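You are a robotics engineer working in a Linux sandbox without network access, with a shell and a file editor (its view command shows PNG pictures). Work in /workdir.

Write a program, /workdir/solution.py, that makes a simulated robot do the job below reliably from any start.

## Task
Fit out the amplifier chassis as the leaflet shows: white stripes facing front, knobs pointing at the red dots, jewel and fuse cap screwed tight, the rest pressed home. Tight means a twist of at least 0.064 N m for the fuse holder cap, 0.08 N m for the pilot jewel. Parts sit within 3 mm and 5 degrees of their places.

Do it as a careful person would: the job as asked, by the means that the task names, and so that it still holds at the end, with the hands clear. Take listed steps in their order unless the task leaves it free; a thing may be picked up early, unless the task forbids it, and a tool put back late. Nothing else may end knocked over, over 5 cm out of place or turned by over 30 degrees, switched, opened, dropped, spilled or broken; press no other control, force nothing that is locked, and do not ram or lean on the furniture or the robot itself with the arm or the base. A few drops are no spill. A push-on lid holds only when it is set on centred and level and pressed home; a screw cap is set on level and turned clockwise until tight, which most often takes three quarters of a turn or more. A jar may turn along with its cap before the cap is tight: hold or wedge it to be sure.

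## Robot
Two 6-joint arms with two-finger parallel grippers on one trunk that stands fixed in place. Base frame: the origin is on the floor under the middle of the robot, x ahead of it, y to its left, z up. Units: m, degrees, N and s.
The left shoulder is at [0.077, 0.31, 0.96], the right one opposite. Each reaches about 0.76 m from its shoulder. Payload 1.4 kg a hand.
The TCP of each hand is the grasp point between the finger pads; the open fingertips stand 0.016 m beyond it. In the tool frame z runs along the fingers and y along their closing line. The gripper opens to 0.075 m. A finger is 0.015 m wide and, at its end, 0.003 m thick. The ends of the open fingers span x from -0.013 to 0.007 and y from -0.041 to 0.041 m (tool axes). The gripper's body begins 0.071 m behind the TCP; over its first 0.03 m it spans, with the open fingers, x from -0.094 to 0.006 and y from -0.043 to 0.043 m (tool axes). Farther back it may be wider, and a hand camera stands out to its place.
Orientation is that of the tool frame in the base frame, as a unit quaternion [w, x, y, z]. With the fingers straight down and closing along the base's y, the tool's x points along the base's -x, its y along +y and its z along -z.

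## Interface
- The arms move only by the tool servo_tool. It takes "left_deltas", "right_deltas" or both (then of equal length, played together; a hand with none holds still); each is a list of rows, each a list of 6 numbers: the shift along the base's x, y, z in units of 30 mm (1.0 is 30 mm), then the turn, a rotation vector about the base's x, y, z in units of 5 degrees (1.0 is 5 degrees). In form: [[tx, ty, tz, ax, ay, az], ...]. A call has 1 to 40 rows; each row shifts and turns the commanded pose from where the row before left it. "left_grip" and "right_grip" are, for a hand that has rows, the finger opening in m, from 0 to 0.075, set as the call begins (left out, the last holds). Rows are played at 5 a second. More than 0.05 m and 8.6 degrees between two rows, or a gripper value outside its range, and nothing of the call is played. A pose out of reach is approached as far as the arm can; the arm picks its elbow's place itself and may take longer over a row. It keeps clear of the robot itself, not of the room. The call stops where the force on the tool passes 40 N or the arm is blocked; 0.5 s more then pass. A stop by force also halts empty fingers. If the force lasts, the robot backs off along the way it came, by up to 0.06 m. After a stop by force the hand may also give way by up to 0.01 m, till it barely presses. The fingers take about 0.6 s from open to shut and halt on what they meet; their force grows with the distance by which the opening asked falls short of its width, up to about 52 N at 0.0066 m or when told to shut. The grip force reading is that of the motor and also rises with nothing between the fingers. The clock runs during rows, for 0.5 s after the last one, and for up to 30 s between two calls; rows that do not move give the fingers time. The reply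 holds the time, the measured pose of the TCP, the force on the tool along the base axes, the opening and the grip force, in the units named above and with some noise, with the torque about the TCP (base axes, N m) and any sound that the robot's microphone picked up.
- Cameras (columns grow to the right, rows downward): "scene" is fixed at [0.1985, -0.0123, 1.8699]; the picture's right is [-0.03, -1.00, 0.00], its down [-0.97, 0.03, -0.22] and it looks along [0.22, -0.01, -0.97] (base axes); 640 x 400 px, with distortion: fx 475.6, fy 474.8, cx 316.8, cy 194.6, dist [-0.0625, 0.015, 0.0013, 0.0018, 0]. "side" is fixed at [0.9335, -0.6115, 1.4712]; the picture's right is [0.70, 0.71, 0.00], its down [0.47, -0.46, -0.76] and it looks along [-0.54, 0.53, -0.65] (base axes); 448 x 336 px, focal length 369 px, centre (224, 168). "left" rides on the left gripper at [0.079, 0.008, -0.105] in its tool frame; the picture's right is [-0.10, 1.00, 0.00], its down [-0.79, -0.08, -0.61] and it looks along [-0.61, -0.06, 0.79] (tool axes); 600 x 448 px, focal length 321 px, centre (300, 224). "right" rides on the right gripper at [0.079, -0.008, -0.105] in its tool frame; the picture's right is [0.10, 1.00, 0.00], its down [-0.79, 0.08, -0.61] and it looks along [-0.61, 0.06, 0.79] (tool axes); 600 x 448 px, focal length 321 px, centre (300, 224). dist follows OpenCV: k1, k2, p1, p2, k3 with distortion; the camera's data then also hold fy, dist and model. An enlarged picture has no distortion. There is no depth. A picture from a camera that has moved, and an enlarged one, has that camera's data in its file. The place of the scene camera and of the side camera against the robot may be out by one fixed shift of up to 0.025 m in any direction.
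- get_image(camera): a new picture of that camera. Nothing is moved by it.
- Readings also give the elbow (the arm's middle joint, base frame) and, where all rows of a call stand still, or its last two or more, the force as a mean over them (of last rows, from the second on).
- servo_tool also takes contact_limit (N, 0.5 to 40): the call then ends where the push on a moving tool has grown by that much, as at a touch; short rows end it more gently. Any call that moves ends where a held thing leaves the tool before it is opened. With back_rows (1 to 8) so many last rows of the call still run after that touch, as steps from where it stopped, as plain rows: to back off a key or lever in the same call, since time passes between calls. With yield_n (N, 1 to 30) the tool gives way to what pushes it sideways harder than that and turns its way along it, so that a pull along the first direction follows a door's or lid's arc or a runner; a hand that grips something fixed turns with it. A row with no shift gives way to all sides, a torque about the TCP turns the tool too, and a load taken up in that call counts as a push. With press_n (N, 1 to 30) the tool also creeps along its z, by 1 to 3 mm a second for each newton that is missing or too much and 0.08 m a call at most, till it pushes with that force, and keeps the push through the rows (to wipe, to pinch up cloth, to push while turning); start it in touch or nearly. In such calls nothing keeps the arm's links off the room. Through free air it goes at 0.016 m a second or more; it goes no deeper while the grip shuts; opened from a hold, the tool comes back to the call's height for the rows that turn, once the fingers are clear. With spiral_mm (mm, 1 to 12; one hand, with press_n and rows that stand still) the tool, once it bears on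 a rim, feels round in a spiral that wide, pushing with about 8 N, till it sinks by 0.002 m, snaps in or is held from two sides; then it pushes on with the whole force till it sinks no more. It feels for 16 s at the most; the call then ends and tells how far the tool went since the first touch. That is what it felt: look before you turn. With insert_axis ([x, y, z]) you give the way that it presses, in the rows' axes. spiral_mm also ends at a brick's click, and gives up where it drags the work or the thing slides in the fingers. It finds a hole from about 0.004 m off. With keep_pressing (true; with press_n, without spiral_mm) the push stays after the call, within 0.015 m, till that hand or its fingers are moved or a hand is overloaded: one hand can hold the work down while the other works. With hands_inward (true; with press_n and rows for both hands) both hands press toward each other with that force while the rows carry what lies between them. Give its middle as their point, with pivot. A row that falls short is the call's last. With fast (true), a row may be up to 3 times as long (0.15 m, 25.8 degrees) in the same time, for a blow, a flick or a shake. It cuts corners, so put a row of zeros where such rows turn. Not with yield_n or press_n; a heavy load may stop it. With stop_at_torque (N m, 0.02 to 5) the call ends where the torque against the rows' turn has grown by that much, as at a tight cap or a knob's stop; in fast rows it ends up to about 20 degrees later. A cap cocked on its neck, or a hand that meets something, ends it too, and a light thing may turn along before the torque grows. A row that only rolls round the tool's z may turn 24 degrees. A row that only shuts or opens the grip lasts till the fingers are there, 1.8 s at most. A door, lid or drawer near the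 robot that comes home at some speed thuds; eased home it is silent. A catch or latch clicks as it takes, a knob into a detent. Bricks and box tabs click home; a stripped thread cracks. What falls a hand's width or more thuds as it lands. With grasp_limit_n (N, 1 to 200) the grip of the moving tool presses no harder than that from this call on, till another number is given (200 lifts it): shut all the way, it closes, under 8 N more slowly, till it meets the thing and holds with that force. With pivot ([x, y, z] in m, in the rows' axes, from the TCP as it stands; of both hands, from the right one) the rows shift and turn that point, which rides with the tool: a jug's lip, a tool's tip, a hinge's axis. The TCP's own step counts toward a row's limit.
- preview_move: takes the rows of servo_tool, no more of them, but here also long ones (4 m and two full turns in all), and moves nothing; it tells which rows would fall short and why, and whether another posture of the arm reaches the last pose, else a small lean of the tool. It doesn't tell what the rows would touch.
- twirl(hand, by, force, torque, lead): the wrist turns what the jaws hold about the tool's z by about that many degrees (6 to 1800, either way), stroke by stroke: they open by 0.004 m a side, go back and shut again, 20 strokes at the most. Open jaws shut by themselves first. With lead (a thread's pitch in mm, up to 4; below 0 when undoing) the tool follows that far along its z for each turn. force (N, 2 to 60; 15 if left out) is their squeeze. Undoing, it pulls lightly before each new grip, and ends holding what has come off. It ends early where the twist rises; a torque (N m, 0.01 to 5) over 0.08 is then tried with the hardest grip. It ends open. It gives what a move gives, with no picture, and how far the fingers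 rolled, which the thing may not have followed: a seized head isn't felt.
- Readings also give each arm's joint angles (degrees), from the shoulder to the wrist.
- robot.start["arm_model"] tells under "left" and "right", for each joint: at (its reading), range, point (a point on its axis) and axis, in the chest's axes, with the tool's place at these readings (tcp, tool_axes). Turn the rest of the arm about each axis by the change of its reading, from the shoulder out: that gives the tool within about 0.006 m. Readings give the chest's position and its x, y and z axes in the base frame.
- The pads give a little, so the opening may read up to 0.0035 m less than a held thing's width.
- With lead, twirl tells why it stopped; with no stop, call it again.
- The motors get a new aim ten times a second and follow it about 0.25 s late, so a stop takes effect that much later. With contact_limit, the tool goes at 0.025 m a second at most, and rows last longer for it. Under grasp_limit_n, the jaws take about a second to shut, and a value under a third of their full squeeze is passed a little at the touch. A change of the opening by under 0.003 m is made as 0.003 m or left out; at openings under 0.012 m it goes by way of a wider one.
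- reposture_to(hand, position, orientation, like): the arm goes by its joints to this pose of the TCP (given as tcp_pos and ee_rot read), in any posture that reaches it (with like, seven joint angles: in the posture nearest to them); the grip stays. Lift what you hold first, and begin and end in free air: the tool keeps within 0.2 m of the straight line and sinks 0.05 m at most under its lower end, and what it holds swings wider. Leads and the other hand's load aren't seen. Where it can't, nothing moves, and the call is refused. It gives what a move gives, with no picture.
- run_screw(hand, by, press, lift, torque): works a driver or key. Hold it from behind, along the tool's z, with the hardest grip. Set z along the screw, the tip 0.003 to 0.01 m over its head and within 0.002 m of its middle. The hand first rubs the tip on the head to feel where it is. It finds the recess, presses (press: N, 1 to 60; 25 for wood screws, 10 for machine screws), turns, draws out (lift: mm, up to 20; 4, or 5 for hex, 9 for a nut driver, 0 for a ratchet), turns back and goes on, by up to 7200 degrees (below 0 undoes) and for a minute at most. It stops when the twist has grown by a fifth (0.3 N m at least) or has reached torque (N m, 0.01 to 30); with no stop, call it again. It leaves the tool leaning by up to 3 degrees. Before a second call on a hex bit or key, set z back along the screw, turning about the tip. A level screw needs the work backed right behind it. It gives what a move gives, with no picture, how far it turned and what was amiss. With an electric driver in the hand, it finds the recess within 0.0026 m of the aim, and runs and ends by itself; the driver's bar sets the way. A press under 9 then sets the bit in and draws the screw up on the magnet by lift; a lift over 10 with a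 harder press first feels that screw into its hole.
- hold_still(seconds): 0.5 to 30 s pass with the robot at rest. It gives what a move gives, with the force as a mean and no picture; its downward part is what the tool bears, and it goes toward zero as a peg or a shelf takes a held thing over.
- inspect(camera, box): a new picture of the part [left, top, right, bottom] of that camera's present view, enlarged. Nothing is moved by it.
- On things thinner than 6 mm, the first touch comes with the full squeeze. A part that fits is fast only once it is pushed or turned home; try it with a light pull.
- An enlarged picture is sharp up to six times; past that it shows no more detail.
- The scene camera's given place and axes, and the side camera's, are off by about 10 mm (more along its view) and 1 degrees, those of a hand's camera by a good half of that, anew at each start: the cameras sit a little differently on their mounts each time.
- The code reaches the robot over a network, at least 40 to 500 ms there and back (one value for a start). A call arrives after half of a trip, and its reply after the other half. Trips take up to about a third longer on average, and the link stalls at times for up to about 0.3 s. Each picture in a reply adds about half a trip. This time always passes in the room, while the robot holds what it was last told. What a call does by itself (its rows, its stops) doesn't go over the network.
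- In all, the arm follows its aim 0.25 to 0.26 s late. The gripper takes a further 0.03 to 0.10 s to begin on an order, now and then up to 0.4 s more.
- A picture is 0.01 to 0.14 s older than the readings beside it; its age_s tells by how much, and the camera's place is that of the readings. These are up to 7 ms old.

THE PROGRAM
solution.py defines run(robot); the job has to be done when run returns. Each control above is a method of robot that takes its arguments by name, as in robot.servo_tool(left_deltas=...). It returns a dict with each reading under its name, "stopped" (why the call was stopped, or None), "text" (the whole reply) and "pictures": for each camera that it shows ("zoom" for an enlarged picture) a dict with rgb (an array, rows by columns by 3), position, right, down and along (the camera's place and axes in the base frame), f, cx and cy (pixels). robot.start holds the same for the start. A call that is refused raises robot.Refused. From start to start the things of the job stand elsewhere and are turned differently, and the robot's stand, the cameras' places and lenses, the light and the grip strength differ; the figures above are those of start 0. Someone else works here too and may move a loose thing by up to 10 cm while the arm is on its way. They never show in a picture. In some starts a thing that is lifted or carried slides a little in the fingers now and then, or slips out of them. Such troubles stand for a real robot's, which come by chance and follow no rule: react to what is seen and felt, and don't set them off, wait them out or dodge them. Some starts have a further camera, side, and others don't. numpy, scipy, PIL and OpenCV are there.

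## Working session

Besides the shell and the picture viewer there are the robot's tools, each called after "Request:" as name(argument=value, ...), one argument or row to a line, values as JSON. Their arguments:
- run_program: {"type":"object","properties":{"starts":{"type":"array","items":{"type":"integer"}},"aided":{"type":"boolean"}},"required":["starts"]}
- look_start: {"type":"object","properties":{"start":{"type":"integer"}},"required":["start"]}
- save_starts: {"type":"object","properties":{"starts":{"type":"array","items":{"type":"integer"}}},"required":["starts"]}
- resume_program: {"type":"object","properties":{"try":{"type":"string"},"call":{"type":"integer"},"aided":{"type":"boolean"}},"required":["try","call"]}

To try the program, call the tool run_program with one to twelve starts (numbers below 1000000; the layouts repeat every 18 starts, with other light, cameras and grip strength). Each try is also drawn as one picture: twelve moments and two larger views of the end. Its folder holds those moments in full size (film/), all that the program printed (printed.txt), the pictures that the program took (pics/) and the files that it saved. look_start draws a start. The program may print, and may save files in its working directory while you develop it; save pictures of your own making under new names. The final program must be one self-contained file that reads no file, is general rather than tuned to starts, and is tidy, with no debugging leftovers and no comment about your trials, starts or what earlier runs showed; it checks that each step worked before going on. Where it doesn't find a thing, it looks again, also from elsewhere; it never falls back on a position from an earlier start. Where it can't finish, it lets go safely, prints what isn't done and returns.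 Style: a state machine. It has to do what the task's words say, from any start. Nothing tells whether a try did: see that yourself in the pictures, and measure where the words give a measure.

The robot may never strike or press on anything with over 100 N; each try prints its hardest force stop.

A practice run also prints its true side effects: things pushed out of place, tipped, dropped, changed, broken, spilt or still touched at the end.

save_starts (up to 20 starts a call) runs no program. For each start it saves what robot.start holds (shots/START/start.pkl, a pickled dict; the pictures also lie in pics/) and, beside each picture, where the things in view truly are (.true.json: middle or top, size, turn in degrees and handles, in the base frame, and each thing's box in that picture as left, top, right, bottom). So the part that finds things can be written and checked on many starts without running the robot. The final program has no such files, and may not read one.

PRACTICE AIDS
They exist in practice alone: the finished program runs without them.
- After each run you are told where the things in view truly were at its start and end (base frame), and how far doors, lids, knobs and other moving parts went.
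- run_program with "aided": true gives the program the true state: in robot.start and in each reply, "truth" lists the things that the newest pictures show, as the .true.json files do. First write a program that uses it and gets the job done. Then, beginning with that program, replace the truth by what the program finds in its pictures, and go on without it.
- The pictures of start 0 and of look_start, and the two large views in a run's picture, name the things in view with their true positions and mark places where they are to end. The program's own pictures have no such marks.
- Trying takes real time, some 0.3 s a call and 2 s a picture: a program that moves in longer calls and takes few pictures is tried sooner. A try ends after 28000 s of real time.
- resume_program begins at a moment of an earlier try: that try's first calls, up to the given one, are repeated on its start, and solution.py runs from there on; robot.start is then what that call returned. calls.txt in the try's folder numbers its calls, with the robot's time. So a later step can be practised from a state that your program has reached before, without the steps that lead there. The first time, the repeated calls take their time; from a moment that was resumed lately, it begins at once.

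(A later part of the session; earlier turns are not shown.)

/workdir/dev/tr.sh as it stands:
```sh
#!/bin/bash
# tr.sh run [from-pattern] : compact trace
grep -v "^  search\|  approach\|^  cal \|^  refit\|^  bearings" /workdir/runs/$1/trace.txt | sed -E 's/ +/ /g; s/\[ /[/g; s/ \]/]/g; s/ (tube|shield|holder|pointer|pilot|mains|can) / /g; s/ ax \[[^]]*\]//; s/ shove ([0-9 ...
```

```bash
cd /workdir; dev/tr.sh 025_start25 | cut -c1-150 | tail -n +131 | head -n 70; echo ------; dev/tr.sh 025_start26 | cut -c1-150 | head -n 120
```

```text
 shove 16 [-0. 6. 3.3 3.3 0.2 0.2] room 12
 pressed z 5.9
 shove 21 [-0.1 7.8 4.3 4.4 0.2 0.3] room 13
 pressed z 10.6
 shove 26 [-0.1 9.7 5.4 5.4 0.3 0.4] room 13
 >>> # 467 ['heard: snap']
 pressed z 4.1
== inspect knob #469 t=599
 seated knob [-61.7 -12.1 14.5] e0.37 c-0.03 s1.00 moved [0.3 -0.1 2.7] 5d ERR [7.3 -123.1 5.5] tilt 0/0 yaw -179.0
 angle -5.5
== fasten knob #472 t=601
 stroke 5 of 5 left slant 14 [-1. 0. 21.]
 grip 12.7 of 12.0 off [-3.1 1.4 0.9 0.2 0.6 -0.]
 twist left 1.8
 twist left 0.0
 shove 16 [-0. 5.9 3.3 2.9 0.4 0.2] room 12
 pressed z 5.2
 shove 21 [-0.1 7.8 4.3 3.9 0.5 0.3] room 12
 pressed z 4.8
 shove 26 [-0.1 9.6 5.3 4.8 0.7 0.4] room 13
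 pressed z 5.7
 shove 31 [0.2 11.4 6.1 3.7 1.6 0.4] room 13
 pressed z 5.6
 shove 36 [0.2 13.2 7. 4.3 1.9 0.5] room 14
 pressed z 4.7
 shove 41 [-0.4 14.9 7.8 3.3 0.2 0.] room 14
 stopped stopped in row 7 (left hand): the arm was blocked; the commanded pose is now the measured one
 pull rise 2.2
== inspect knob #493 t=628
 seated knob [-61.8 -11.6 14.] e0.38 c0.03 s0.99 moved [0.2 0.4 0.7] 5d ERR [7.2 -122.6 5.] tilt 1/0 yaw -179.0
 angle -5.4
== fasten knob #496 t=629
 stroke 5 of 5 left slant 14 [-1. 0. 21.]
 grip 19.8 of 12.0 off [-0.6 0.6 -1.8 0.3 0.1 -0.]
!! Trouble the fingers missed the part #503
== recover knob #503 t=637
== survey knob #505 t=639
== inspect knob #513 t=644
 seated knob [-62.2 -12.3 11.5] e0.33 c-0.39 s0.99 moved [-0.2 -0.3 -1.5] 1d ERR [6.8 -123.3 2.5] tilt 1/0 yaw -179.0
 angle -4.7
== fasten knob #516 t=651
 stroke 5 of 5 left slant 56 [-5. 0. 18.]
 grip 12.7 of 12.0 off [0.6 0.3 0.5 0.3 -0.1 -0.1]
 twist left 1.4
 twist left -0.4
 shove 16 [-0.1 5.6 3.3 11.9 -4.8 -0.2] room 45
 pressed z 3.5
 shove 21 [-0.3 7.1 4. 14.1 -7. -0.6] room 45
 pressed z 3.3
 shove 26 [-0.5 8.7 4.5 15.5 -9.4 -1.2] room 46
 pressed z 3.3
 shove 31 [-0.8 10.1 4.8 16.2 -12.2 -1.9] room 46
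 pressed z 3.4
 shove 36 [-0.6 11.6 5.2 17.3 -13.6 -2.3] room 46
 pressed z 3.0
 shove 41 [-1.4 13.1 5.6 18.4 -17.4 -3.2] room 46
 pressed z 3.6
 pull rise 1.7
== inspect knob #534 t=678
 seated knob [-61.9 -11.5 12.2] e0.33 c-0.49 s0.99 moved [0.1 0.5 0.5] 3d ERR [7.1 -122.5 3.2] tilt 0/0 yaw -179.0
== survey knob #537 t=681
== choose knob #545 t=686
 seen knob [-58.8 -12.8 9.] e0.29 c0.73 s0.96 moved [-0.2 -0.1 -0.] 1d ERR [10.2 -123.8 -0.] tilt 1/0 yaw -179.0
plan knob [-59. -13. 9.] left slant 63 tool [-1. 0. 15.] roll 0.00 start 0.30 total 1.72 direct
== pick knob #546 t=686
 seen knob [-59.1 -12.9 10.3] e0.34 c0.44 s0.98 moved [-0.2 -0.1 1.3] 2d ERR [9.9 -123.9 1.3] tilt 1/0 yaw -179.0
 grip 12.4 of 12.0 off [1.3 1.1 -0.2 0.1 -0.1 -0.1]
== seat knob #555 t=703
 held knob [-60.5 -14.3 13.7] e0.21 c0.20 s1.00 moved [-1.8 -0.2 0.3] 7d ERR [8.5 -125.3 4.7] tilt 4/0 yaw -179.0
!! Trouble something is in the hand's way #564
------
== calibrate knob #0 t=0
== survey knob #48 t=81
== choose knob #54 t=81
 seen knob [-60.6 -242.3 -33.] e0.24 c0.89 s1.00 moved [-0.2 -0. 0.] 2d ERR [-0.6 0.7 0.] tilt 2/0 yaw -90.0
 seen knob [-60.9 -362.4 -33.] e0.26 c0.87 s1.00 moved [-0. -0. -0.] 1d ERR [-0.9 -59.4 -0.] tilt 1/0 yaw -90.0
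 seen knob [-60.6 -302.3 -33.] e0.23 c0.86 s1.00 moved [-0.1 -0. 0.] 1d ERR [-0.6 0.7 0.] tilt 1/0 yaw -90.0
plan knob [-61. -302. -33.] right slant 35 tool [-6. 0. 23.] roll 0.00 start 0.45 total 1.30 direct
== pick knob #57 t=81
 seen knob [-60.5 -302.8 -33.2] e0.38 c0.55 s1.00 moved [0.1 -0.3 -0.2] 1d ERR [-0.5 0.2 -0.2] tilt 1/0 yaw -90.0
 grip 12.6 of 12.0 off [0.3 -0.5 -0.3 0.2 0.1 0.]
== seat knob #67 t=112
 held knob [-63.4 -14.2 46.6] e0.43 c0.12 s0.94 moved [-0.9 -1. 0.6] 1d ERR [-0.4 -0.2 -0.4] tilt 1/1 yaw -90.0
 felt [0.6 1.4 4.2]
 held knob [-60.1 -10.7 12.2] e0.34 c0.05 s0.92 moved [1.3 -0. -0.9] 0d ERR [-0.1 1.3 -0.8] tilt 1/1 yaw -90.0
== fasten knob #83 t=135
 stroke -0 of -0 left slant 21 [-4. 0. 24.]
 grip 12.6 of 12.0 off [0.8 0.7 -1.6 -0.2 -0.2 0.1]
 twist left -0.2
 shove 16 [-0.1 5.9 3.4 4.6 -1.2 0.1] room 19
 pressed z 1.4
 shove 21 [-0.1 7.8 4.5 6.1 -1.5 0.1] room 20
 >>> # 95 ['heard: snap']
 pressed z 0.7
== inspect knob #97 t=158
 seated knob [-61.9 -11.8 12.7] e0.37 c0.40 s1.00 moved [0.1 0.2 -0.3] 1d ERR [-2.9 0.2 0.7] tilt 1/0 yaw -87.0
 angle 0.9
== tick_off knob #100 t=160
== survey knob #100 t=160
== choose knob #107 t=166
plan knob [-61. -362. -33.] right slant 28 tool [-5. 0. 24.] roll 0.00 start 0.45 total 1.18 direct
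== pick knob #107 t=166
 seen knob [-60.2 -363.1 -32.9] e0.40 c0.81 s1.00 moved [0.1 -0.1 0.1] 2d ERR [-0.2 -120.1 0.1] tilt 2/0 yaw -90.0
 grip 12.6 of 12.0 off [-0.7 0.2 -0.4 -0.2 0.1 -0.1]
== seat knob #115 t=179
 held knob [-64.3 -76.5 44.1] e0.35 c0.05 s0.92 moved [-1.3 -0.9 0.6] 2d ERR [-5.3 -64.5 32.1] tilt 2/0 yaw -87.0
 felt [-4. 3.6 13.8]
 held knob [-66.6 -70.5 23.2] e0.38 c0.12 s0.91 moved [-0.5 -0.1 0.5] 2d ERR [-7.6 -58.5 11.2] tilt 1/0 yaw -87.0
 felt [-3.4 2.6 13.9]
 held knob [-65.2 -71.5 22.8] e0.38 c0.12 s0.92 moved [0.4 -0.1 -0.1] 1d ERR [-6.2 -59.5 10.8] tilt 1/0 yaw -87.0
 felt [0.9 -3.3 14.2]
 held knob [-61.7 -77.2 23.5] e0.37 c0.21 s0.92 moved [-0.8 0. 0.5] 1d ERR [-2.7 -65.2 11.5] tilt 1/0 yaw -87.0
 felt [0.5 1.6 14.7]
 held knob [-60.5 -72.4 22.7] e0.39 c0.20 s0.93 moved [1.2 0. -1.] 1d ERR [-1.5 -60.4 10.7] tilt 1/0 yaw -87.0
 felt [-4. -3.3 13.1]
 held knob [-66.2 -77.4 22.4] e0.40 c0.17 s0.93 moved [-0. 0. 0.1] 1d ERR [-7.2 -65.4 10.4] tilt 0/0 yaw -87.0
!! Trouble the part does not go in #166
== recover knob #166 t=250
== put_down knob #168 t=257
== survey knob #176 t=266
== choose knob #183 t=270
 seen knob [-207.6 -150.3 -49.1] e0.25 c0.71 s1.00 moved [0. -0. -0.1] 1d ERR [-147.6 92.7 -16.1] tilt 1/0 yaw -90.0
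plan knob [-208. -150. -49.] left slant 56 tool [-5. 0. 18.] roll 0.00 start 0.21 total 1.01 direct
== pick knob #184 t=270
 seen knob [-207.7 -150.1 -48.8] e0.52 c-0.29 s1.00 moved [-0.2 0.1 0.2] 2d ERR [-147.7 92.9 -15.8] tilt 1/0 yaw -90.0
 grip 12.6 of 12.0 off [1.2 -0.9 1.3 -0.3 -0.5 0.3]
== seat knob #192 t=286
 held knob [-63.2 -78.1 44.8] e0.32 c0.45 s0.98 moved [-0.7 -1. -0.7] 3d ERR [-4.2 -66.1 32.8] tilt 2/0 yaw -87.0
 felt [1.1 1.2 14.1]
 held knob [-61.6 -72.3 23.4] e0.31 c0.44 s0.99 moved [-0.8 -0.1 0.1] 2d ERR [-2.6 -60.3 11.4] tilt 2/0 yaw -87.0
 felt [1.6 0.6 6.9]
 sink 1.5 N [1.3 0.1 5.]
 sink 1.5 N [1.9 0.1 4.3]
 held knob [-60.2 -73.6 13.3] e0.33 c0.47 s0.99 moved [0.3 0. -0.3] 3d ERR [-1.2 -61.6 1.3] tilt 3/0 yaw -87.0
== fasten knob #219 t=324
 stroke -0 of -0 right slant 28 [-5. 0. 24.]
 grip 12.6 of 12.0 off [0.2 1.2 0.1 0.2 0.2 0.]
 twist left -0.2
 shove 16 [0. 5.9 3.5 4.8 2.4 0.2] room 20
 pressed z 3.6
 shove 21 [0.1 7.8 4.5 6.3 3.2 0.3] room 21
 pressed z 4.3
 shove 26 [0.1 9.7 5.6 7.9 4. 0.4] room 21
 pressed z 3.8
 shove 31 [-0.2 11.4 6.4 7.4 3.9 0.5] room 21
 >>> # 233 ['heard: snap']
 pressed z 2.7
== inspect knob #235 t=351
 seated knob [-62.1 -73.9 12.1] e0.39 c-0.05 s0.99 moved [-0.1 0.1 -0.9] 1d ERR [-3.1 -61.9 0.1] tilt 0/0 yaw -87.0
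 angle -1.2
== tick_off knob #238 t=353
== survey knob #238 t=353
== choose knob #245 t=358
plan knob [-60. -242. -33.] right slant 21 tool [-4. 0. 24.] roll 0.00 start 0.46 total 1.13 direct
== pick knob #245 t=358
 seen knob [-60.9 -242.3 -33.6] e0.42 c0.92 s1.00 moved [-0.2 -0. -0.6] 1d ERR [-0.9 0.7 -0.6] tilt 1/0 yaw -90.0
 grip 12.6 of 12.0 off [-0.2 -1.5 -0.9 -0.1 0.1 0.]
== seat knob #255 t=374
 held knob [-65.7 -137.9 45.6] e0.35 c0.25 s0.88 moved [-0.7 -0.9 0.7] 0d ERR [-1.7 0.1 -0.4] tilt 0/1 yaw -90.0
 felt [-0.4 0.8 6.8]
 sink 1.5 N [-0.2 0.5 3.8]
 held knob [-59.5 -135.6 11.9] e0.30 c0.31 s0.84 moved [2.5 -0.2 -0.9] 3d ERR [0.5 0.4 -1.1] tilt 3/1 yaw -91.0
== fasten knob #272 t=396
 stroke 0 of 0 right slant 14 [-1. 0. 21.]
 grip 12.6 of 12.0 off [-1.7 1.4 1.8 0.6 0.3 0.2]
 twist left 0.0
 shove 16 [0. 5.6 2.9 -0.1 0.4 0.2] room 10
 pressed z 5.8
 shove 21 [0. 7.4 3.8 -0.1 0.5 0.3] room 10
 >>> # 283 ['heard: snap']
 pressed z 4.2
== inspect knob #285 t=417
 seated knob [-61.9 -135.8 12.9] e0.38 c0.40 s1.00 moved [0.1 0.2 -0.1] 4d ERR [-1.9 0.2 0.9] tilt 1/0 yaw -95.0
 angle -3.5
== fasten knob #288 t=418
 stroke 3 of 3 right slant 14 [-1. 0. 21.]
 grip 12.6 of 12.0 off [0.2 1.2 1.8 0.7 -0.3 0.]
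 twist left 1.6
 twist left 0.0
== inspect knob #298 t=430
 seated knob [-62. -136.4 12.5] e0.41 c0.28 s1.00 moved [0. -0.4 0.] 4d ERR [-2. -0.4 0.5] tilt 0/0 yaw -95.0
 angle -3.7
== fasten knob #301 t=431
 stroke 4 of 4 right slant 14 [-1. 0. 21.]
 grip 12.6 of 12.0 off [-0.6 1. 2.1 0.4 0.3 0.2]
 twist left 1.7
 twist left 0.3
== inspect knob #313 t=445
 seated knob [-61.9 -136.1 12.8] e0.40 c0.35 s1.00 moved [0.1 -0.1 0.5] 4d ERR [-1.9 -0.1 0.8] tilt 0/0 yaw -95.0
 angle -3.7
== fasten knob #316 t=447
```

```bash
cd /workdir; grep "cal " runs/025_start25/trace.txt | sed -E 's/ +/ /g' | cut -c1-130 | head -n 50; ls runs/025_start25 runs/025_start25/film | head -n 40; cat dev/log.py
```

```text
 cal left 1 [-41. 49. 34. 69. 27. 91.] [22.1 -4.4 18.6 3.2 2. -4.1]
 cal left 2 [-46. 40. 49. 63. 27. 80.] [ 0.7 1. -0.4 0.4 0.1 0.1]
 cal left 2 [-26. 43. 44. 62. -6. 74.] [ 0.7 -0.6 0.2 -0.1 -0.1 -0. ]
 cal left 2 [-12. 40. 53. 58. -25. 29.] [ 0.5 -0.1 -0.2 -0.1 -0. 0. ]
 cal left 2 [ -7. 26. 66. 52. -28. -22.] [ 0.1 0.1 -0.3 -0.1 -0. 0. ]
 cal left 2 [ 9. 36. 68. 49. -53. 11.] [ 0.3 0. -0.2 0. -0. 0. ]
 cal left 2 [ -5. 20. 84. 40. -31. 35.] [ 0.6 -0.2 -0.1 -0.1 -0. -0. ]
 cal left 2 [-28. 23. 82. 25. -6. 33.] [ 0.6 -0.4 -0.3 -0. -0. 0. ]
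 cal left 2 [-32. 23. 72. 45. 9. 74.] [ 0.8 -0.7 0.6 -0. 0. -0. ]
 cal left 2 [-39. 33. 58. 49. 14. 19.] [ 0.4 -0.4 0.1 0. 0. 0. ]
 cal left 2 [-37. 47. 31. 72. 12. 27.] [ 0.8 -0.3 1.3 -0.1 -0.1 -0.1]
 cal left 2 [-23. 35. 40. 74. -6. -15.] [0.4 0.2 0.1 0. 0. 0.1]
 cal left 2 [-13. 40. 39. 72. -19. -69.] [ 0.5 -0.1 0. 0. 0. 0. ]
 cal left 2 [-35. 47. 33. 73. 11. -67.] [ 0. -0.2 -0.2 -0. -0.1 -0. ]
 cal left 2 [-32. 22. 63. 58. 5. -67.] [-0.2 -0.2 -0.4 -0. 0.1 -0. ]
 cal left 2 [-23. 11. 86. 40. -8. -50.] [ 0.4 -0.2 -0.2 -0. 0. 0. ]
 cal left 1 [-41. 49. 34. 69. 27. 91.] [22.6 -4.6 19.7 3.1 1.9 -4.2]
 cal left 2 [-45. 40. 49. 63. 27. 80.] [ 0.6 1.8 -0.6 0.3 0.2 0.1]
 cal left 2 [-26. 43. 44. 62. -6. 74.] [ 0.7 -0.1 0.4 -0.1 -0.1 -0. ]
 cal left 2 [-12. 39. 54. 58. -25. 29.] [ 0.3 -0.2 -0.1 -0.2 -0.1 0. ]
 cal left 2 [-30. 34. 62. 44. 2. 17.] [ 0.2 -0.3 0.3 -0.1 -0.1 -0.1]
 cal left 2 [-25. 36. 39. 68. -3. -10.] [ 0.3 -0.2 -0. -0.1 -0.1 0.1]
 cal left 2 [-45. 41. 45. 68. 26. -27.] [ 0.1 -0.2 -0.2 0.1 0.1 0. ]
 cal left 2 [-43. 44. 48. 59. 33. -88.] [-0. 0.1 0. -0. 0. 0.1]
 cal left 2 [-29. 29. 48. 67. 5. -73.] [ 0. -0. -0.1 0. 0. -0. ]
 cal left 2 [-29. 28. 73. 38. 7. -73.] [ 0.1 -0.3 -0.1 -0. 0. -0.1]
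 cal left 2 [-12. 33. 64. 50. -23. -87.] [ 0.3 -0.4 0.2 -0.2 0. 0. ]
 cal left 2 [ -7. 14. 90. 34. -32. -93.] [-0.4 -0.2 -0.2 -0.1 0.1 -0.1]
 cal left 2 [ -1. 10. 112. 9. -41. -75.] [ 0.3 -0.1 -0.2 -0.1 0. 0. ]
 cal left 2 [-17. 0. 121. -3. -10. -74.] [ 0.4 -0.4 -0.1 -0.1 -0. 0. ]
 cal left 2 [-28. -3. 117. 9. 1. -22.] [ 0.5 -0.3 -0.3 -0. 0. 0.1]
 cal left 2 [-35. 9. 101. 17. 16. -64.] [-0.2 -0.3 0. -0.1 0. -0.1]
 cal left 1 [-41. 49. 34. 68. 27. 91.] [23.1 -3.5 19.5 3.2 1.7 -3.9]
 cal left 2 [-52. 40. 47. 68. 30. 84.] [ 3.4 -3.3 -1.3 0.6 -0.1 0.3]
 cal left 3 [-33. 32. 59. 54. 5. 92.] [ -2.1 -3.4 -16.1 0.4 0.7 0.3]
 cal left 4 [-44. 19. 93. 21. 26. 88.] [-0.2 -0.7 1.1 -0.1 -0.1 -0.1]
 cal left 4 [-18. 8. 107. 5. -17. 14.] [ 0.4 0.3 0.6 -0.1 -0.1 0. ]
 cal left 4 [-40. 12. 97. 20. 23. -74.] [-0. -0.5 -0.2 -0.1 -0. -0.1]
 cal left 4 [ -6. 18. 83. 39. -34. -91.] [-0.1 -0.3 -0.1 -0.1 -0.1 -0. ]
 cal left 4 [-26. 33. 40. 71. 4. -71.] [ 0.4 -0.5 -0.2 0. 0.1 -0. ]
 cal left 5 [ -9. 49. 32. 72. -31. 20.] [-5.3 0.8 -0.7 -0.2 0.1 -0.1]
 cal left 6 [ -1. 34. 67. 51. -49. 88.] [ 2.2 -0.6 -1.5 -0.1 0.2 -0. ]
 cal left 7 [ -4. 20. 77. 40. -35. 1.] [ 0.4 0.7 0.4 -0. -0. 0. ]
 cal left 8 [-35. 12. 83. 39. 10. 10.] [ 0.4 -0.2 0.3 -0.1 -0.1 -0. ]
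 cal left 9 [-49. 37. 56. 51. 36. -30.] [ 0.3 -0.1 0.4 -0. 0.1 -0. ]
 cal right 1 [ 43. 42. 34. 69. -18. -94.] [-16.6 -6.2 3.8 1.6 -1.3 -3.5]
 cal right 2 [ 49. 45. 42. 57. -17. -69.] [-3.7 0.4 -3.2 -0.3 0.5 0.1]
 cal right 3 [ 32. 42. 37. 61. 9. -37.] [ 0.5 0.1 5.7 0.3 -0. 0.2]
 cal right 4 [25. 52. 32. 63. 19. 49.] [-0.1 0.4 -0. 0. -0.2 -0. ]
 cal right 5 [12. 23. 82. 27. 34. 30.] [ 1.7 -1.6 1.4 0. 0.1 -0.2]
runs/025_start25:
calls.txt
film
film.png
map153.jpg
map309.jpg
map392.jpg
map545.jpg
map580.jpg
map591.jpg
map616.jpg
map637.jpg
pics
printed.txt
records.pkl
solution.py
trace.txt

runs/025_start25/film:
00_0s.png
01_28s.png
02_71s.png
03_102s.png
04_154s.png
05_204s.png
06_286s.png
07_358s.png
08_494s.png
09_611s.png
10_798s.png
11_861s.png
import pickle, time, os, re
np.set_printoptions(precision=4,suppress=True,linewidth=170)
_T=open('trace.txt','w'); _R=open('records.pkl','wb'); ROBOT=None
def trace(*a):
    print(*a,file=_T,flush=True)
class Logged:
    def __init__(s,r): s._r=r; s.start=r.start; s.Refused=r.Refused; s.n=0; s.t=0; s.truth=r.start.get('truth'); s.known={}; s.job=None
    def __getattr__(s,name):
        def f(**k):
            r=getattr(s._r,name)(**k); s.n+=1; s.t=r.get('t',s.t)
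            if name=='inspect':
                s.truth=r.get('truth'); s.known[id(r['pictures']['zoom']['rgb'])]=s.n
            if 'heard' in r['text']: trace('   >>> #',s.n,[l for l in r['text'].splitlines() if 'heard' in l])
            return r
        return f
def truths():
    yc=round(-ROBOT.job.arms[0].model.base[1,3]/.05+6)*.05
    return [dict(t,p=np.array(t['centre'])-(.585,yc,.798)) for t in ROBOT.truth or []]
def record(name,kind,guess,match,pictures,**more):
    near=None; text=f'  {name} {kind.name}'
    if match:
        m=kind.middle(match.pose); text+=f' {(m/MM).round(1)} ax {match.pose[:3,2].round(2)} e{match.edges:.2f} c{match.colours:.2f} s{match.share:.2f}'
        if guess is not None: text+=f' moved {((m-kind.middle(guess))/MM).round(1)} {length(gap(guess,match.pose)[3:])/DEG:.0f}d'
        ts=[t for t in truths() if t['name']==kind.name]
        if ts:
            near=min(ts,key=lambda t:length(t['p']-m)); text+=f' ERR {((m-near["p"])/MM).round(1)} tilt {np.degrees(np.arccos(match.pose[2,2])):.0f}/{near["tilt"]} yaw {near["yaw"]}'
    else: text+=' none'
    trace(text)
    pics=[]
    for p in pictures:
        if not hasattr(p,'tag'):
            p.tag=ROBOT.known.get(id(p.view.rgb)) if p.view.rgb.shape[1]<=640 else None
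            if p.tag is None: p.tag=f'map{ROBOT.n}.jpg'; cv2.imwrite(p.tag,p.view.rgb[...,::-1],[1,92])
        pics.append(dict(tag=p.tag,focal=p.view.focal,centre=p.view.centre,pose=p.view.pose,white=p.white,balls=p.balls))
    if 'solids' in more: more['solids']=[(s.pose,s.half,s.radius) for s in more['solids']]
    pickle.dump(dict(name=name,kind=kind.name,n=ROBOT.n,guess=guess,match=match and vars(match),pics=pics,truth=near,truths=truths(),**more),_R); _R.flush()
START=int(re.findall(r'start(\d+)',os.getcwd())[-1])
def run(robot):
    global ROBOT
    ROBOT=Logged(robot); job=ROBOT.job=Job(ROBOT)
    only=ONLY.get(START)
    if only is not None: job.bench.sockets=[job.bench.sockets[i] for i in only]
    try: job.run()
    except Exception:
        import traceback; trace(traceback.format_exc()); print(traceback.format_exc()[-400:])
    trace('END',ROBOT.n,ROBOT.t,'cpu',round(time.process_time()))
ONLY={}
```

```bash
cd /workdir; cat src/45_sight.py; ls dev | tr '\n' ' '
```

```text
# ---------------------------------------------------------------------------------------------
# Finding parts in pictures
# ---------------------------------------------------------------------------------------------

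def hidden(points, eye, solids, balls=()):
    """Which of the points the solids or the balls hide from the eye."""
    rays = unit(eye - points)
    probes = points[:, None] + rays[:, None] * 1.5 * MM * 1.18 ** np.arange(30)[:, None]
    blocked = clearance(np.concatenate([probes, 0 * probes[..., :1]], -1), solids, 0) < -.4 * MM
    if len(balls):
        toward = balls[:, :3] - points[:, None]
        ahead = np.clip((toward * rays[:, None]).sum(-1), 0, length(eye - points)[:, None] - .04)
        blocked |= (length(toward - ahead[..., None] * rays[:, None]) < balls[:, 3] + 1.5 * MM).any(1)
    return blocked


class Picture:
    """A view, prepared for matching: its edges, and the odds of each material against the bare ground."""

    def __init__(self, view, white, balls=()):
        self.view, self.balls, self.maps = view, balls, {}
        self.white = white  #DEV
        self.shown = cv2.erode(view.rgb.any(-1).astype(np.uint8), np.ones((5, 5), np.uint8)).astype(np.float32)
        logs = np.log(cv2.GaussianBlur(view.rgb.astype(np.float32), (0, 0), .8) / np.float32(white) + .05)
        self.colours = logs @ np.float32([[1 / 3, 1, 0], [1 / 3, -1, 1], [1 / 3, 0, -1]])
        slopes = cv2.Sobel(self.colours, -1, 1, 0, scale=1 / 8) + 1j * cv2.Sobel(self.colours, -1, 0, 1, scale=1 / 8)
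        doubled = (slopes ** 2).sum(-1)
        doubled *= self.shown / (np.abs(doubled) + np.float32(.03 ** 2))
        self.edges = np.dstack([doubled.real, doubled.imag])
        plate = np.full_like(self.shown, .01)
        view.paint(plate, PLATE.top(), .6)
        self.ground = sum(share * self.density(name) for name, share in GROUND.items()) + plate * self.density("plate") + .05

    def density(self, name):
        mean, spread, _ = map(np.float32, MATERIALS[name])
        return (1 + (((self.colours - mean) / spread) ** 2).sum(-1) / 6) ** -4.5 / np.float32(14 * spread.prod())

    def edge_map(self, blur):
        if blur not in self.maps:
            sharp = cv2.GaussianBlur(self.edges, (0, 0), blur)
            self.maps[blur] = (sharp - cv2.GaussianBlur(sharp, (0, 0), 2.5 * blur)) * (1 + .6 * blur)
        return self.maps[blur]

    def odds(self, name):
        if name not in self.maps:
            share = MATERIALS[name][2]
            self.maps[name] = np.clip(np.log(share + (1 - share) * self.density(name) / self.ground), -2, 2) * self.shown / 2
        return self.maps[name]

    def read(self, image, points):
        pixels = self.view.project(points).astype(np.float32)
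        return cv2.remap(image, pixels, None, cv2.INTER_LINEAR)


class Look:
    """What a picture should show of a part near some pose: stretches of edge and patches of material."""

    def __init__(self, picture, kind, pose, solids=None, patches=150):
        self.picture, view = picture, picture.view
        eye = carry(invert(pose), view.eye)
        self.scale = view.focal / max(view.depth(kind.middle(pose)), .03)

        areas = np.maximum((kind.faces[:, 3:6] * unit(eye - kind.faces[:, :3])).sum(1), 0)
        chosen = np.searchsorted(np.cumsum(areas), (np.arange(patches) + .5) * areas.sum() / patches)
        faces = kind.faces[chosen]
        rays = unit(eye - kind.edges[:, :3])
        one, other = (kind.edges[:, 6:9] * rays).sum(1) > 0, (kind.edges[:, 9:12] * rays).sum(1) > 0
        edges = kind.edges[(one != other) | (one & (kind.edges[:, 12] > 0))]

        points = np.vstack([faces[:, :3], edges[:, :3]])
        outer = ~hidden(points, eye, kind.opaque)
        placed = carry(pose, points)
        pixels = view.project(placed)
        seen = outer & view.shows(pixels, 2) & (picture.read(picture.shown, placed[None])[0] > .9)
        if solids is not None:
            seen[seen] = ~hidden(placed[seen], view.eye, solids, picture.balls)
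        self.share = seen[:patches].sum() / max(outer[:patches].sum(), 1)
        self.faces, self.patch = faces[seen[:patches]], areas.sum() / patches
        edges = edges[seen[patches:]]
        spans = (view.project(carry(pose, edges[:, :3] + edges[:, 3:6])) - pixels[patches:][seen[patches:]]) @ (1, 1j)
        weights = -spans ** 2 / np.maximum(np.abs(spans), 1e-6) / self.scale
        self.points, self.weights = edges[:, :3], np.c_[weights.real, weights.imag]
        self.span, self.area = np.abs(weights).sum(), len(self.faces) * self.patch

    def edge_support(self, poses, blur):
        """The length of the part's edges that the picture bears out, at each of these poses."""
        if not len(self.points):
            return np.zeros(len(poses))
        image = self.picture.edge_map(2 ** int(np.clip(np.log2(blur * self.scale) + .5, 0, 3)))
        return np.einsum("nmk,mk->n", self.picture.read(image, carry(poses, self.points)), self.weights)

    def colour_support(self, poses):
        """The area of the part that has the right colours, less that which has wrong ones."""
        support = np.zeros(len(poses))
        for material in np.unique(self.faces[:, 6]):
            points = carry(poses, self.faces[self.faces[:, 6] == material, :3])
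            support += self.picture.read(self.picture.odds(NAMES[int(material)]), points).sum(1)
        return support * self.patch


@dataclass
class Match:
    """A fitted pose, with how well edges and colours agree (up to about 1) and how much was in sight."""
    pose: np.ndarray
    score: float
    edges: float
    colours: float
    share: float


def fit(kind, guess, spread, pictures, solids=(), rest=None, colour=100.0, rounds=4):
    """The pose near the guess that suits the pictures best.

    Each row of `spread` is a shift and a turn about the part's middle by which the guess may be off.
    `rest`, if given, lowers poses onto what lies under them.
    """
    random = np.random.default_rng(0)
    spread, middle = np.asarray(spread, float), shift(z=kind.length / 2)
    mean, root = np.zeros(len(spread)), np.eye(len(spread))

    def poses(draws):
        moved = advance(guess @ middle, draws @ spread) @ invert(middle)
        return rest(moved) if rest else moved

    for stage in range(rounds):
        looks = [Look(picture, kind, poses(mean[None])[0], solids) for picture in pictures]
        for _ in range(3):
            draws = mean + np.vstack([0 * mean, random.normal(size=(150 if stage else 600, len(mean))) @ root])
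            tried = poses(draws)
            blur = .3 * np.sqrt(carry(tried, [(0, 0, 0), (0, 0, kind.length)])[..., :2].var(0).sum() / 4)
            scores = sum(look.edge_support(tried, blur) + colour * look.colour_support(tried) for look in looks)
            scores -= 2 * MM * (draws ** 2).sum(1) + (2.5 * kind.middle(tried)[:, 2] if rest else 0)
            best = draws[np.argsort(-scores)[:20]]
            mean = best[:3].mean(0)
            root = np.linalg.cholesky(.8 * (best - mean).T @ (best - mean) / len(best) + .2 * root.T @ root).T
    return judge(kind, poses(mean[None])[0], pictures, solids, colour)


def judge(kind, pose, pictures, solids=(), colour=100.0, blur=.3 * MM):
    looks = [Look(picture, kind, pose, solids) for picture in pictures]
    edges = sum(look.edge_support(pose[None], blur)[0] for look in looks)
    colours = sum(look.colour_support(pose[None])[0] for look in looks)
    return Match(pose, edges + colour * colours, edges / max(sum(look.span for look in looks), 1e-6),
                 colours / max(sum(look.area for look in looks), 1e-9), max(look.share for look in looks))


def upright(pose):
    return abs(pose[2, 2]) > .9


def level(points, floors):
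    """The height of what lies under each point: the table or one of these boxes."""
    heights = np.full(points.shape[:-1], TABLE)
    for floor in floors:
        over = (np.abs((points - floor.pose[:3, 3]) @ floor.pose[:3, :2]) < floor.half[:2] - 1.5 * MM).all(-1)
        heights[over] = np.maximum(heights[over], floor.pose[2, 3] + floor.half[2])
    return heights


def lowered(kind, poses, floors):
    """The poses, lowered or raised till the part touches what lies under it."""
    axis = poses[..., None, None, :3, 2]
    across = unit(np.cross(axis, (1e-6, 0, 1)))
    angles = np.array([-50, -25, 0, 25, 50])[:, None] * DEG
    under = np.cos(angles) * np.cross(axis, across) + np.sin(angles) * across
    points = poses[..., None, None, :3, 3] + axis * kind.profile[:, None, :1] + under * kind.profile[:, None, 1:]
    return shift(z=(level(points, floors) - points[..., 2]).max((-1, -2))) @ poses


def freedom(kind, pose, distance, angle):
    """The ways in which a resting part may be off a pose, for `fit`."""
    rows = [(distance, 0, 0, 0, 0, 0), (0, distance, 0, 0, 0, 0)]
    if not upright(pose):
        rows.append((0, 0, 0, *unit(np.cross(pose[:3, 2], UP)) * angle * (1.3 if kind is SHIELD else .2)))
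    if not upright(pose) or kind is KNOB:
        rows.append((0, 0, 0, 0, 0, angle))
    return rows


def rough_scores(kind, poses, picture, bare):
    """Colour support of many poses at once, where the mask `bare` is set, regardless of what hides what."""
    areas = length(kind.faces[:, 3:6])
    faces = kind.faces[np.searchsorted(np.cumsum(areas), (np.arange(144) + .5) * areas.sum() / 144)]
    rays = unit(carry(invert(poses), picture.view.eye))
    scores = np.zeros(len(poses))
    for material in np.unique(faces[:, 6]):
        own = faces[faces[:, 6] == material]
        odds = picture.read(cv2.blur(picture.odds(NAMES[int(material)]) * bare, (3, 3)), carry(poses, own[:, :3]))
        scores += (odds * np.maximum(rays @ unit(own[:, 3:6]).T, 0)).sum(1)
    return scores


def candidates(kind, picture, bare, floors):
    """Resting poses of a part that the picture suggests, the likeliest first."""
    view, (material, height) = picture.view, kind.mark
    scale = view.focal / view.depth(view.on_level(view.size / 2, TABLE))
    marks = cv2.GaussianBlur(np.maximum(picture.odds(material), 0) * bare, (0, 0), .5 * kind.radius * scale)
    step = max(1, round(.3 * kind.radius * scale))
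    coarse = marks[::step, ::step]
    order = np.argsort(-coarse.ravel())[:400]
    pixels = step * np.c_[order % coarse.shape[1], order // coarse.shape[1]][coarse.ravel()[order] > .08]
    if not len(pixels):
        return []
    yaws = turn(2, np.arange(0, 360, 15) * DEG)
    stances = [*(yaws if kind is KNOB else yaws[:1]), *(yaws @ turn(1, 90 * DEG) if kind is not KNOB else ())]
    poses = []
    for stance in stances:
        rise = max(stance[2, 2] * height * MM, kind.radius)
        ground = level(view.on_level(pixels, TRAY + rise), floors)
        spots = view.on_level(pixels, ground[:, None] + rise)
        poses.append(shift(*spots.T) @ stance @ shift(z=-height * MM))
    poses = np.concatenate(poses)
    poses = poses[np.argsort(-rough_scores(kind, poses, picture, bare))[:2000]]
    middles, chosen = kind.middle(poses), []
    while len(poses) and len(chosen) < 4:
        chosen.append(poses[0])
        others = (length(middles - middles[0]) > kind.length / 2) | (np.abs(poses[:, :3, 2] @ poses[0, :3, 2]) < .7)
        poses, middles = poses[others], middles[others]
    return chosen


def fit_resting(kind, guess, pictures, solids, floors, distance=4 * MM, angle=10 * DEG):
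    """Fits a part that stands or lies on something, trying it also the other ways round."""
    def rest(poses):
        return lowered(kind, poses, floors)

    match = fit(kind, guess, freedom(kind, guess, distance, angle), pictures, solids, rest)
    if kind is KNOB:
        turned = match.pose @ turn(2, np.arange(20, 350, 20) * DEG)
        turned = max(turned, key=lambda pose: judge(kind, pose, pictures, solids, blur=MM).score)
    elif kind is SHIELD or (kind in (PREAMP, FUSE, CAP) and not upright(guess)):
        turned = kind.flipped(match.pose)
    else:
        return match
    other = fit(kind, turned, freedom(kind, turned, 4 * MM, angle), pictures, solids, rest)
    return max(match, other, key=lambda found: found.score)


def stripe_turn(kind, pose, picture, solids):
    """The turn about its axis that a part has beyond its pose, going by its white stripe; None if that does not show."""
    foot, top, radius = MM * np.array(STRIPES[kind])
    eye, step = carry(invert(pose), picture.view.eye), .5 * DEG
    angles = np.arctan2(eye[1], eye[0]) + np.arange(-160, 161) * step
    heights = np.linspace(foot, top, 15)[:, None]
    points = carry(pose, np.stack(np.broadcast_arrays(radius * np.cos(angles), radius * np.sin(angles), heights), -1))
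    whiteness = np.median(np.log(picture.read(picture.view.rgb, points).min(-1) + 8.0), 0)
    rise, width = whiteness[10:] - whiteness[:-10], round(STRIPE_WIDTH / radius / step)
    response = np.minimum(rise[:-width], -rise[width:])
    response[hidden(points[7], picture.view.eye, solids, picture.balls)[5 + width // 2:][:len(response)]] = 0
    places = np.arange(len(response))
    weights = np.maximum(response - .5 * response.max(), 0) * (np.abs(places - np.argmax(response)) < 12)
    trace(f"  stripe {response.max():.2f} at {(np.argmax(response) + 5 + width / 2 - 160) / 2:.1f}")  #DEV
    if response.max() < .4:
        return None
    return wrap(angles[0] + (np.average(places, weights=weights) + 5 + width / 2) * step - np.pi)


004_start0.loc 004_start4.loc b0.py base0.py bench.pkl build.py cal0.py cal1.py cal2.py data.py f0.py f1.py f2.py f3.py f4.py f5.py f6.py f7.py fits0.pkl fr0.py fr1.py fr2.py g0.py g1.py geo0.py geo1.py ink_a.npy ink_b.npy jac.py kin0.py ld.py loc0.py log.py m_cal.py m_cal2.py m_cal3.py m_survey.py mock.out mock.py mont.py only.py ortho0.py ortho_a.npy ortho_b.npy p0.py p1.py plot.py s0.py sh.py sol.py st0.py stats.pkl t0.py t1.py t2.py t3.py tmpl0.py tmpl1.py tr.sh v warp.npy x1.py x10.py x11.py x12.py x13.py x14.py x15.py x2.py x3.py x4.py x5.py x6.py x7.py x8.py x9.py x_base.py 
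```

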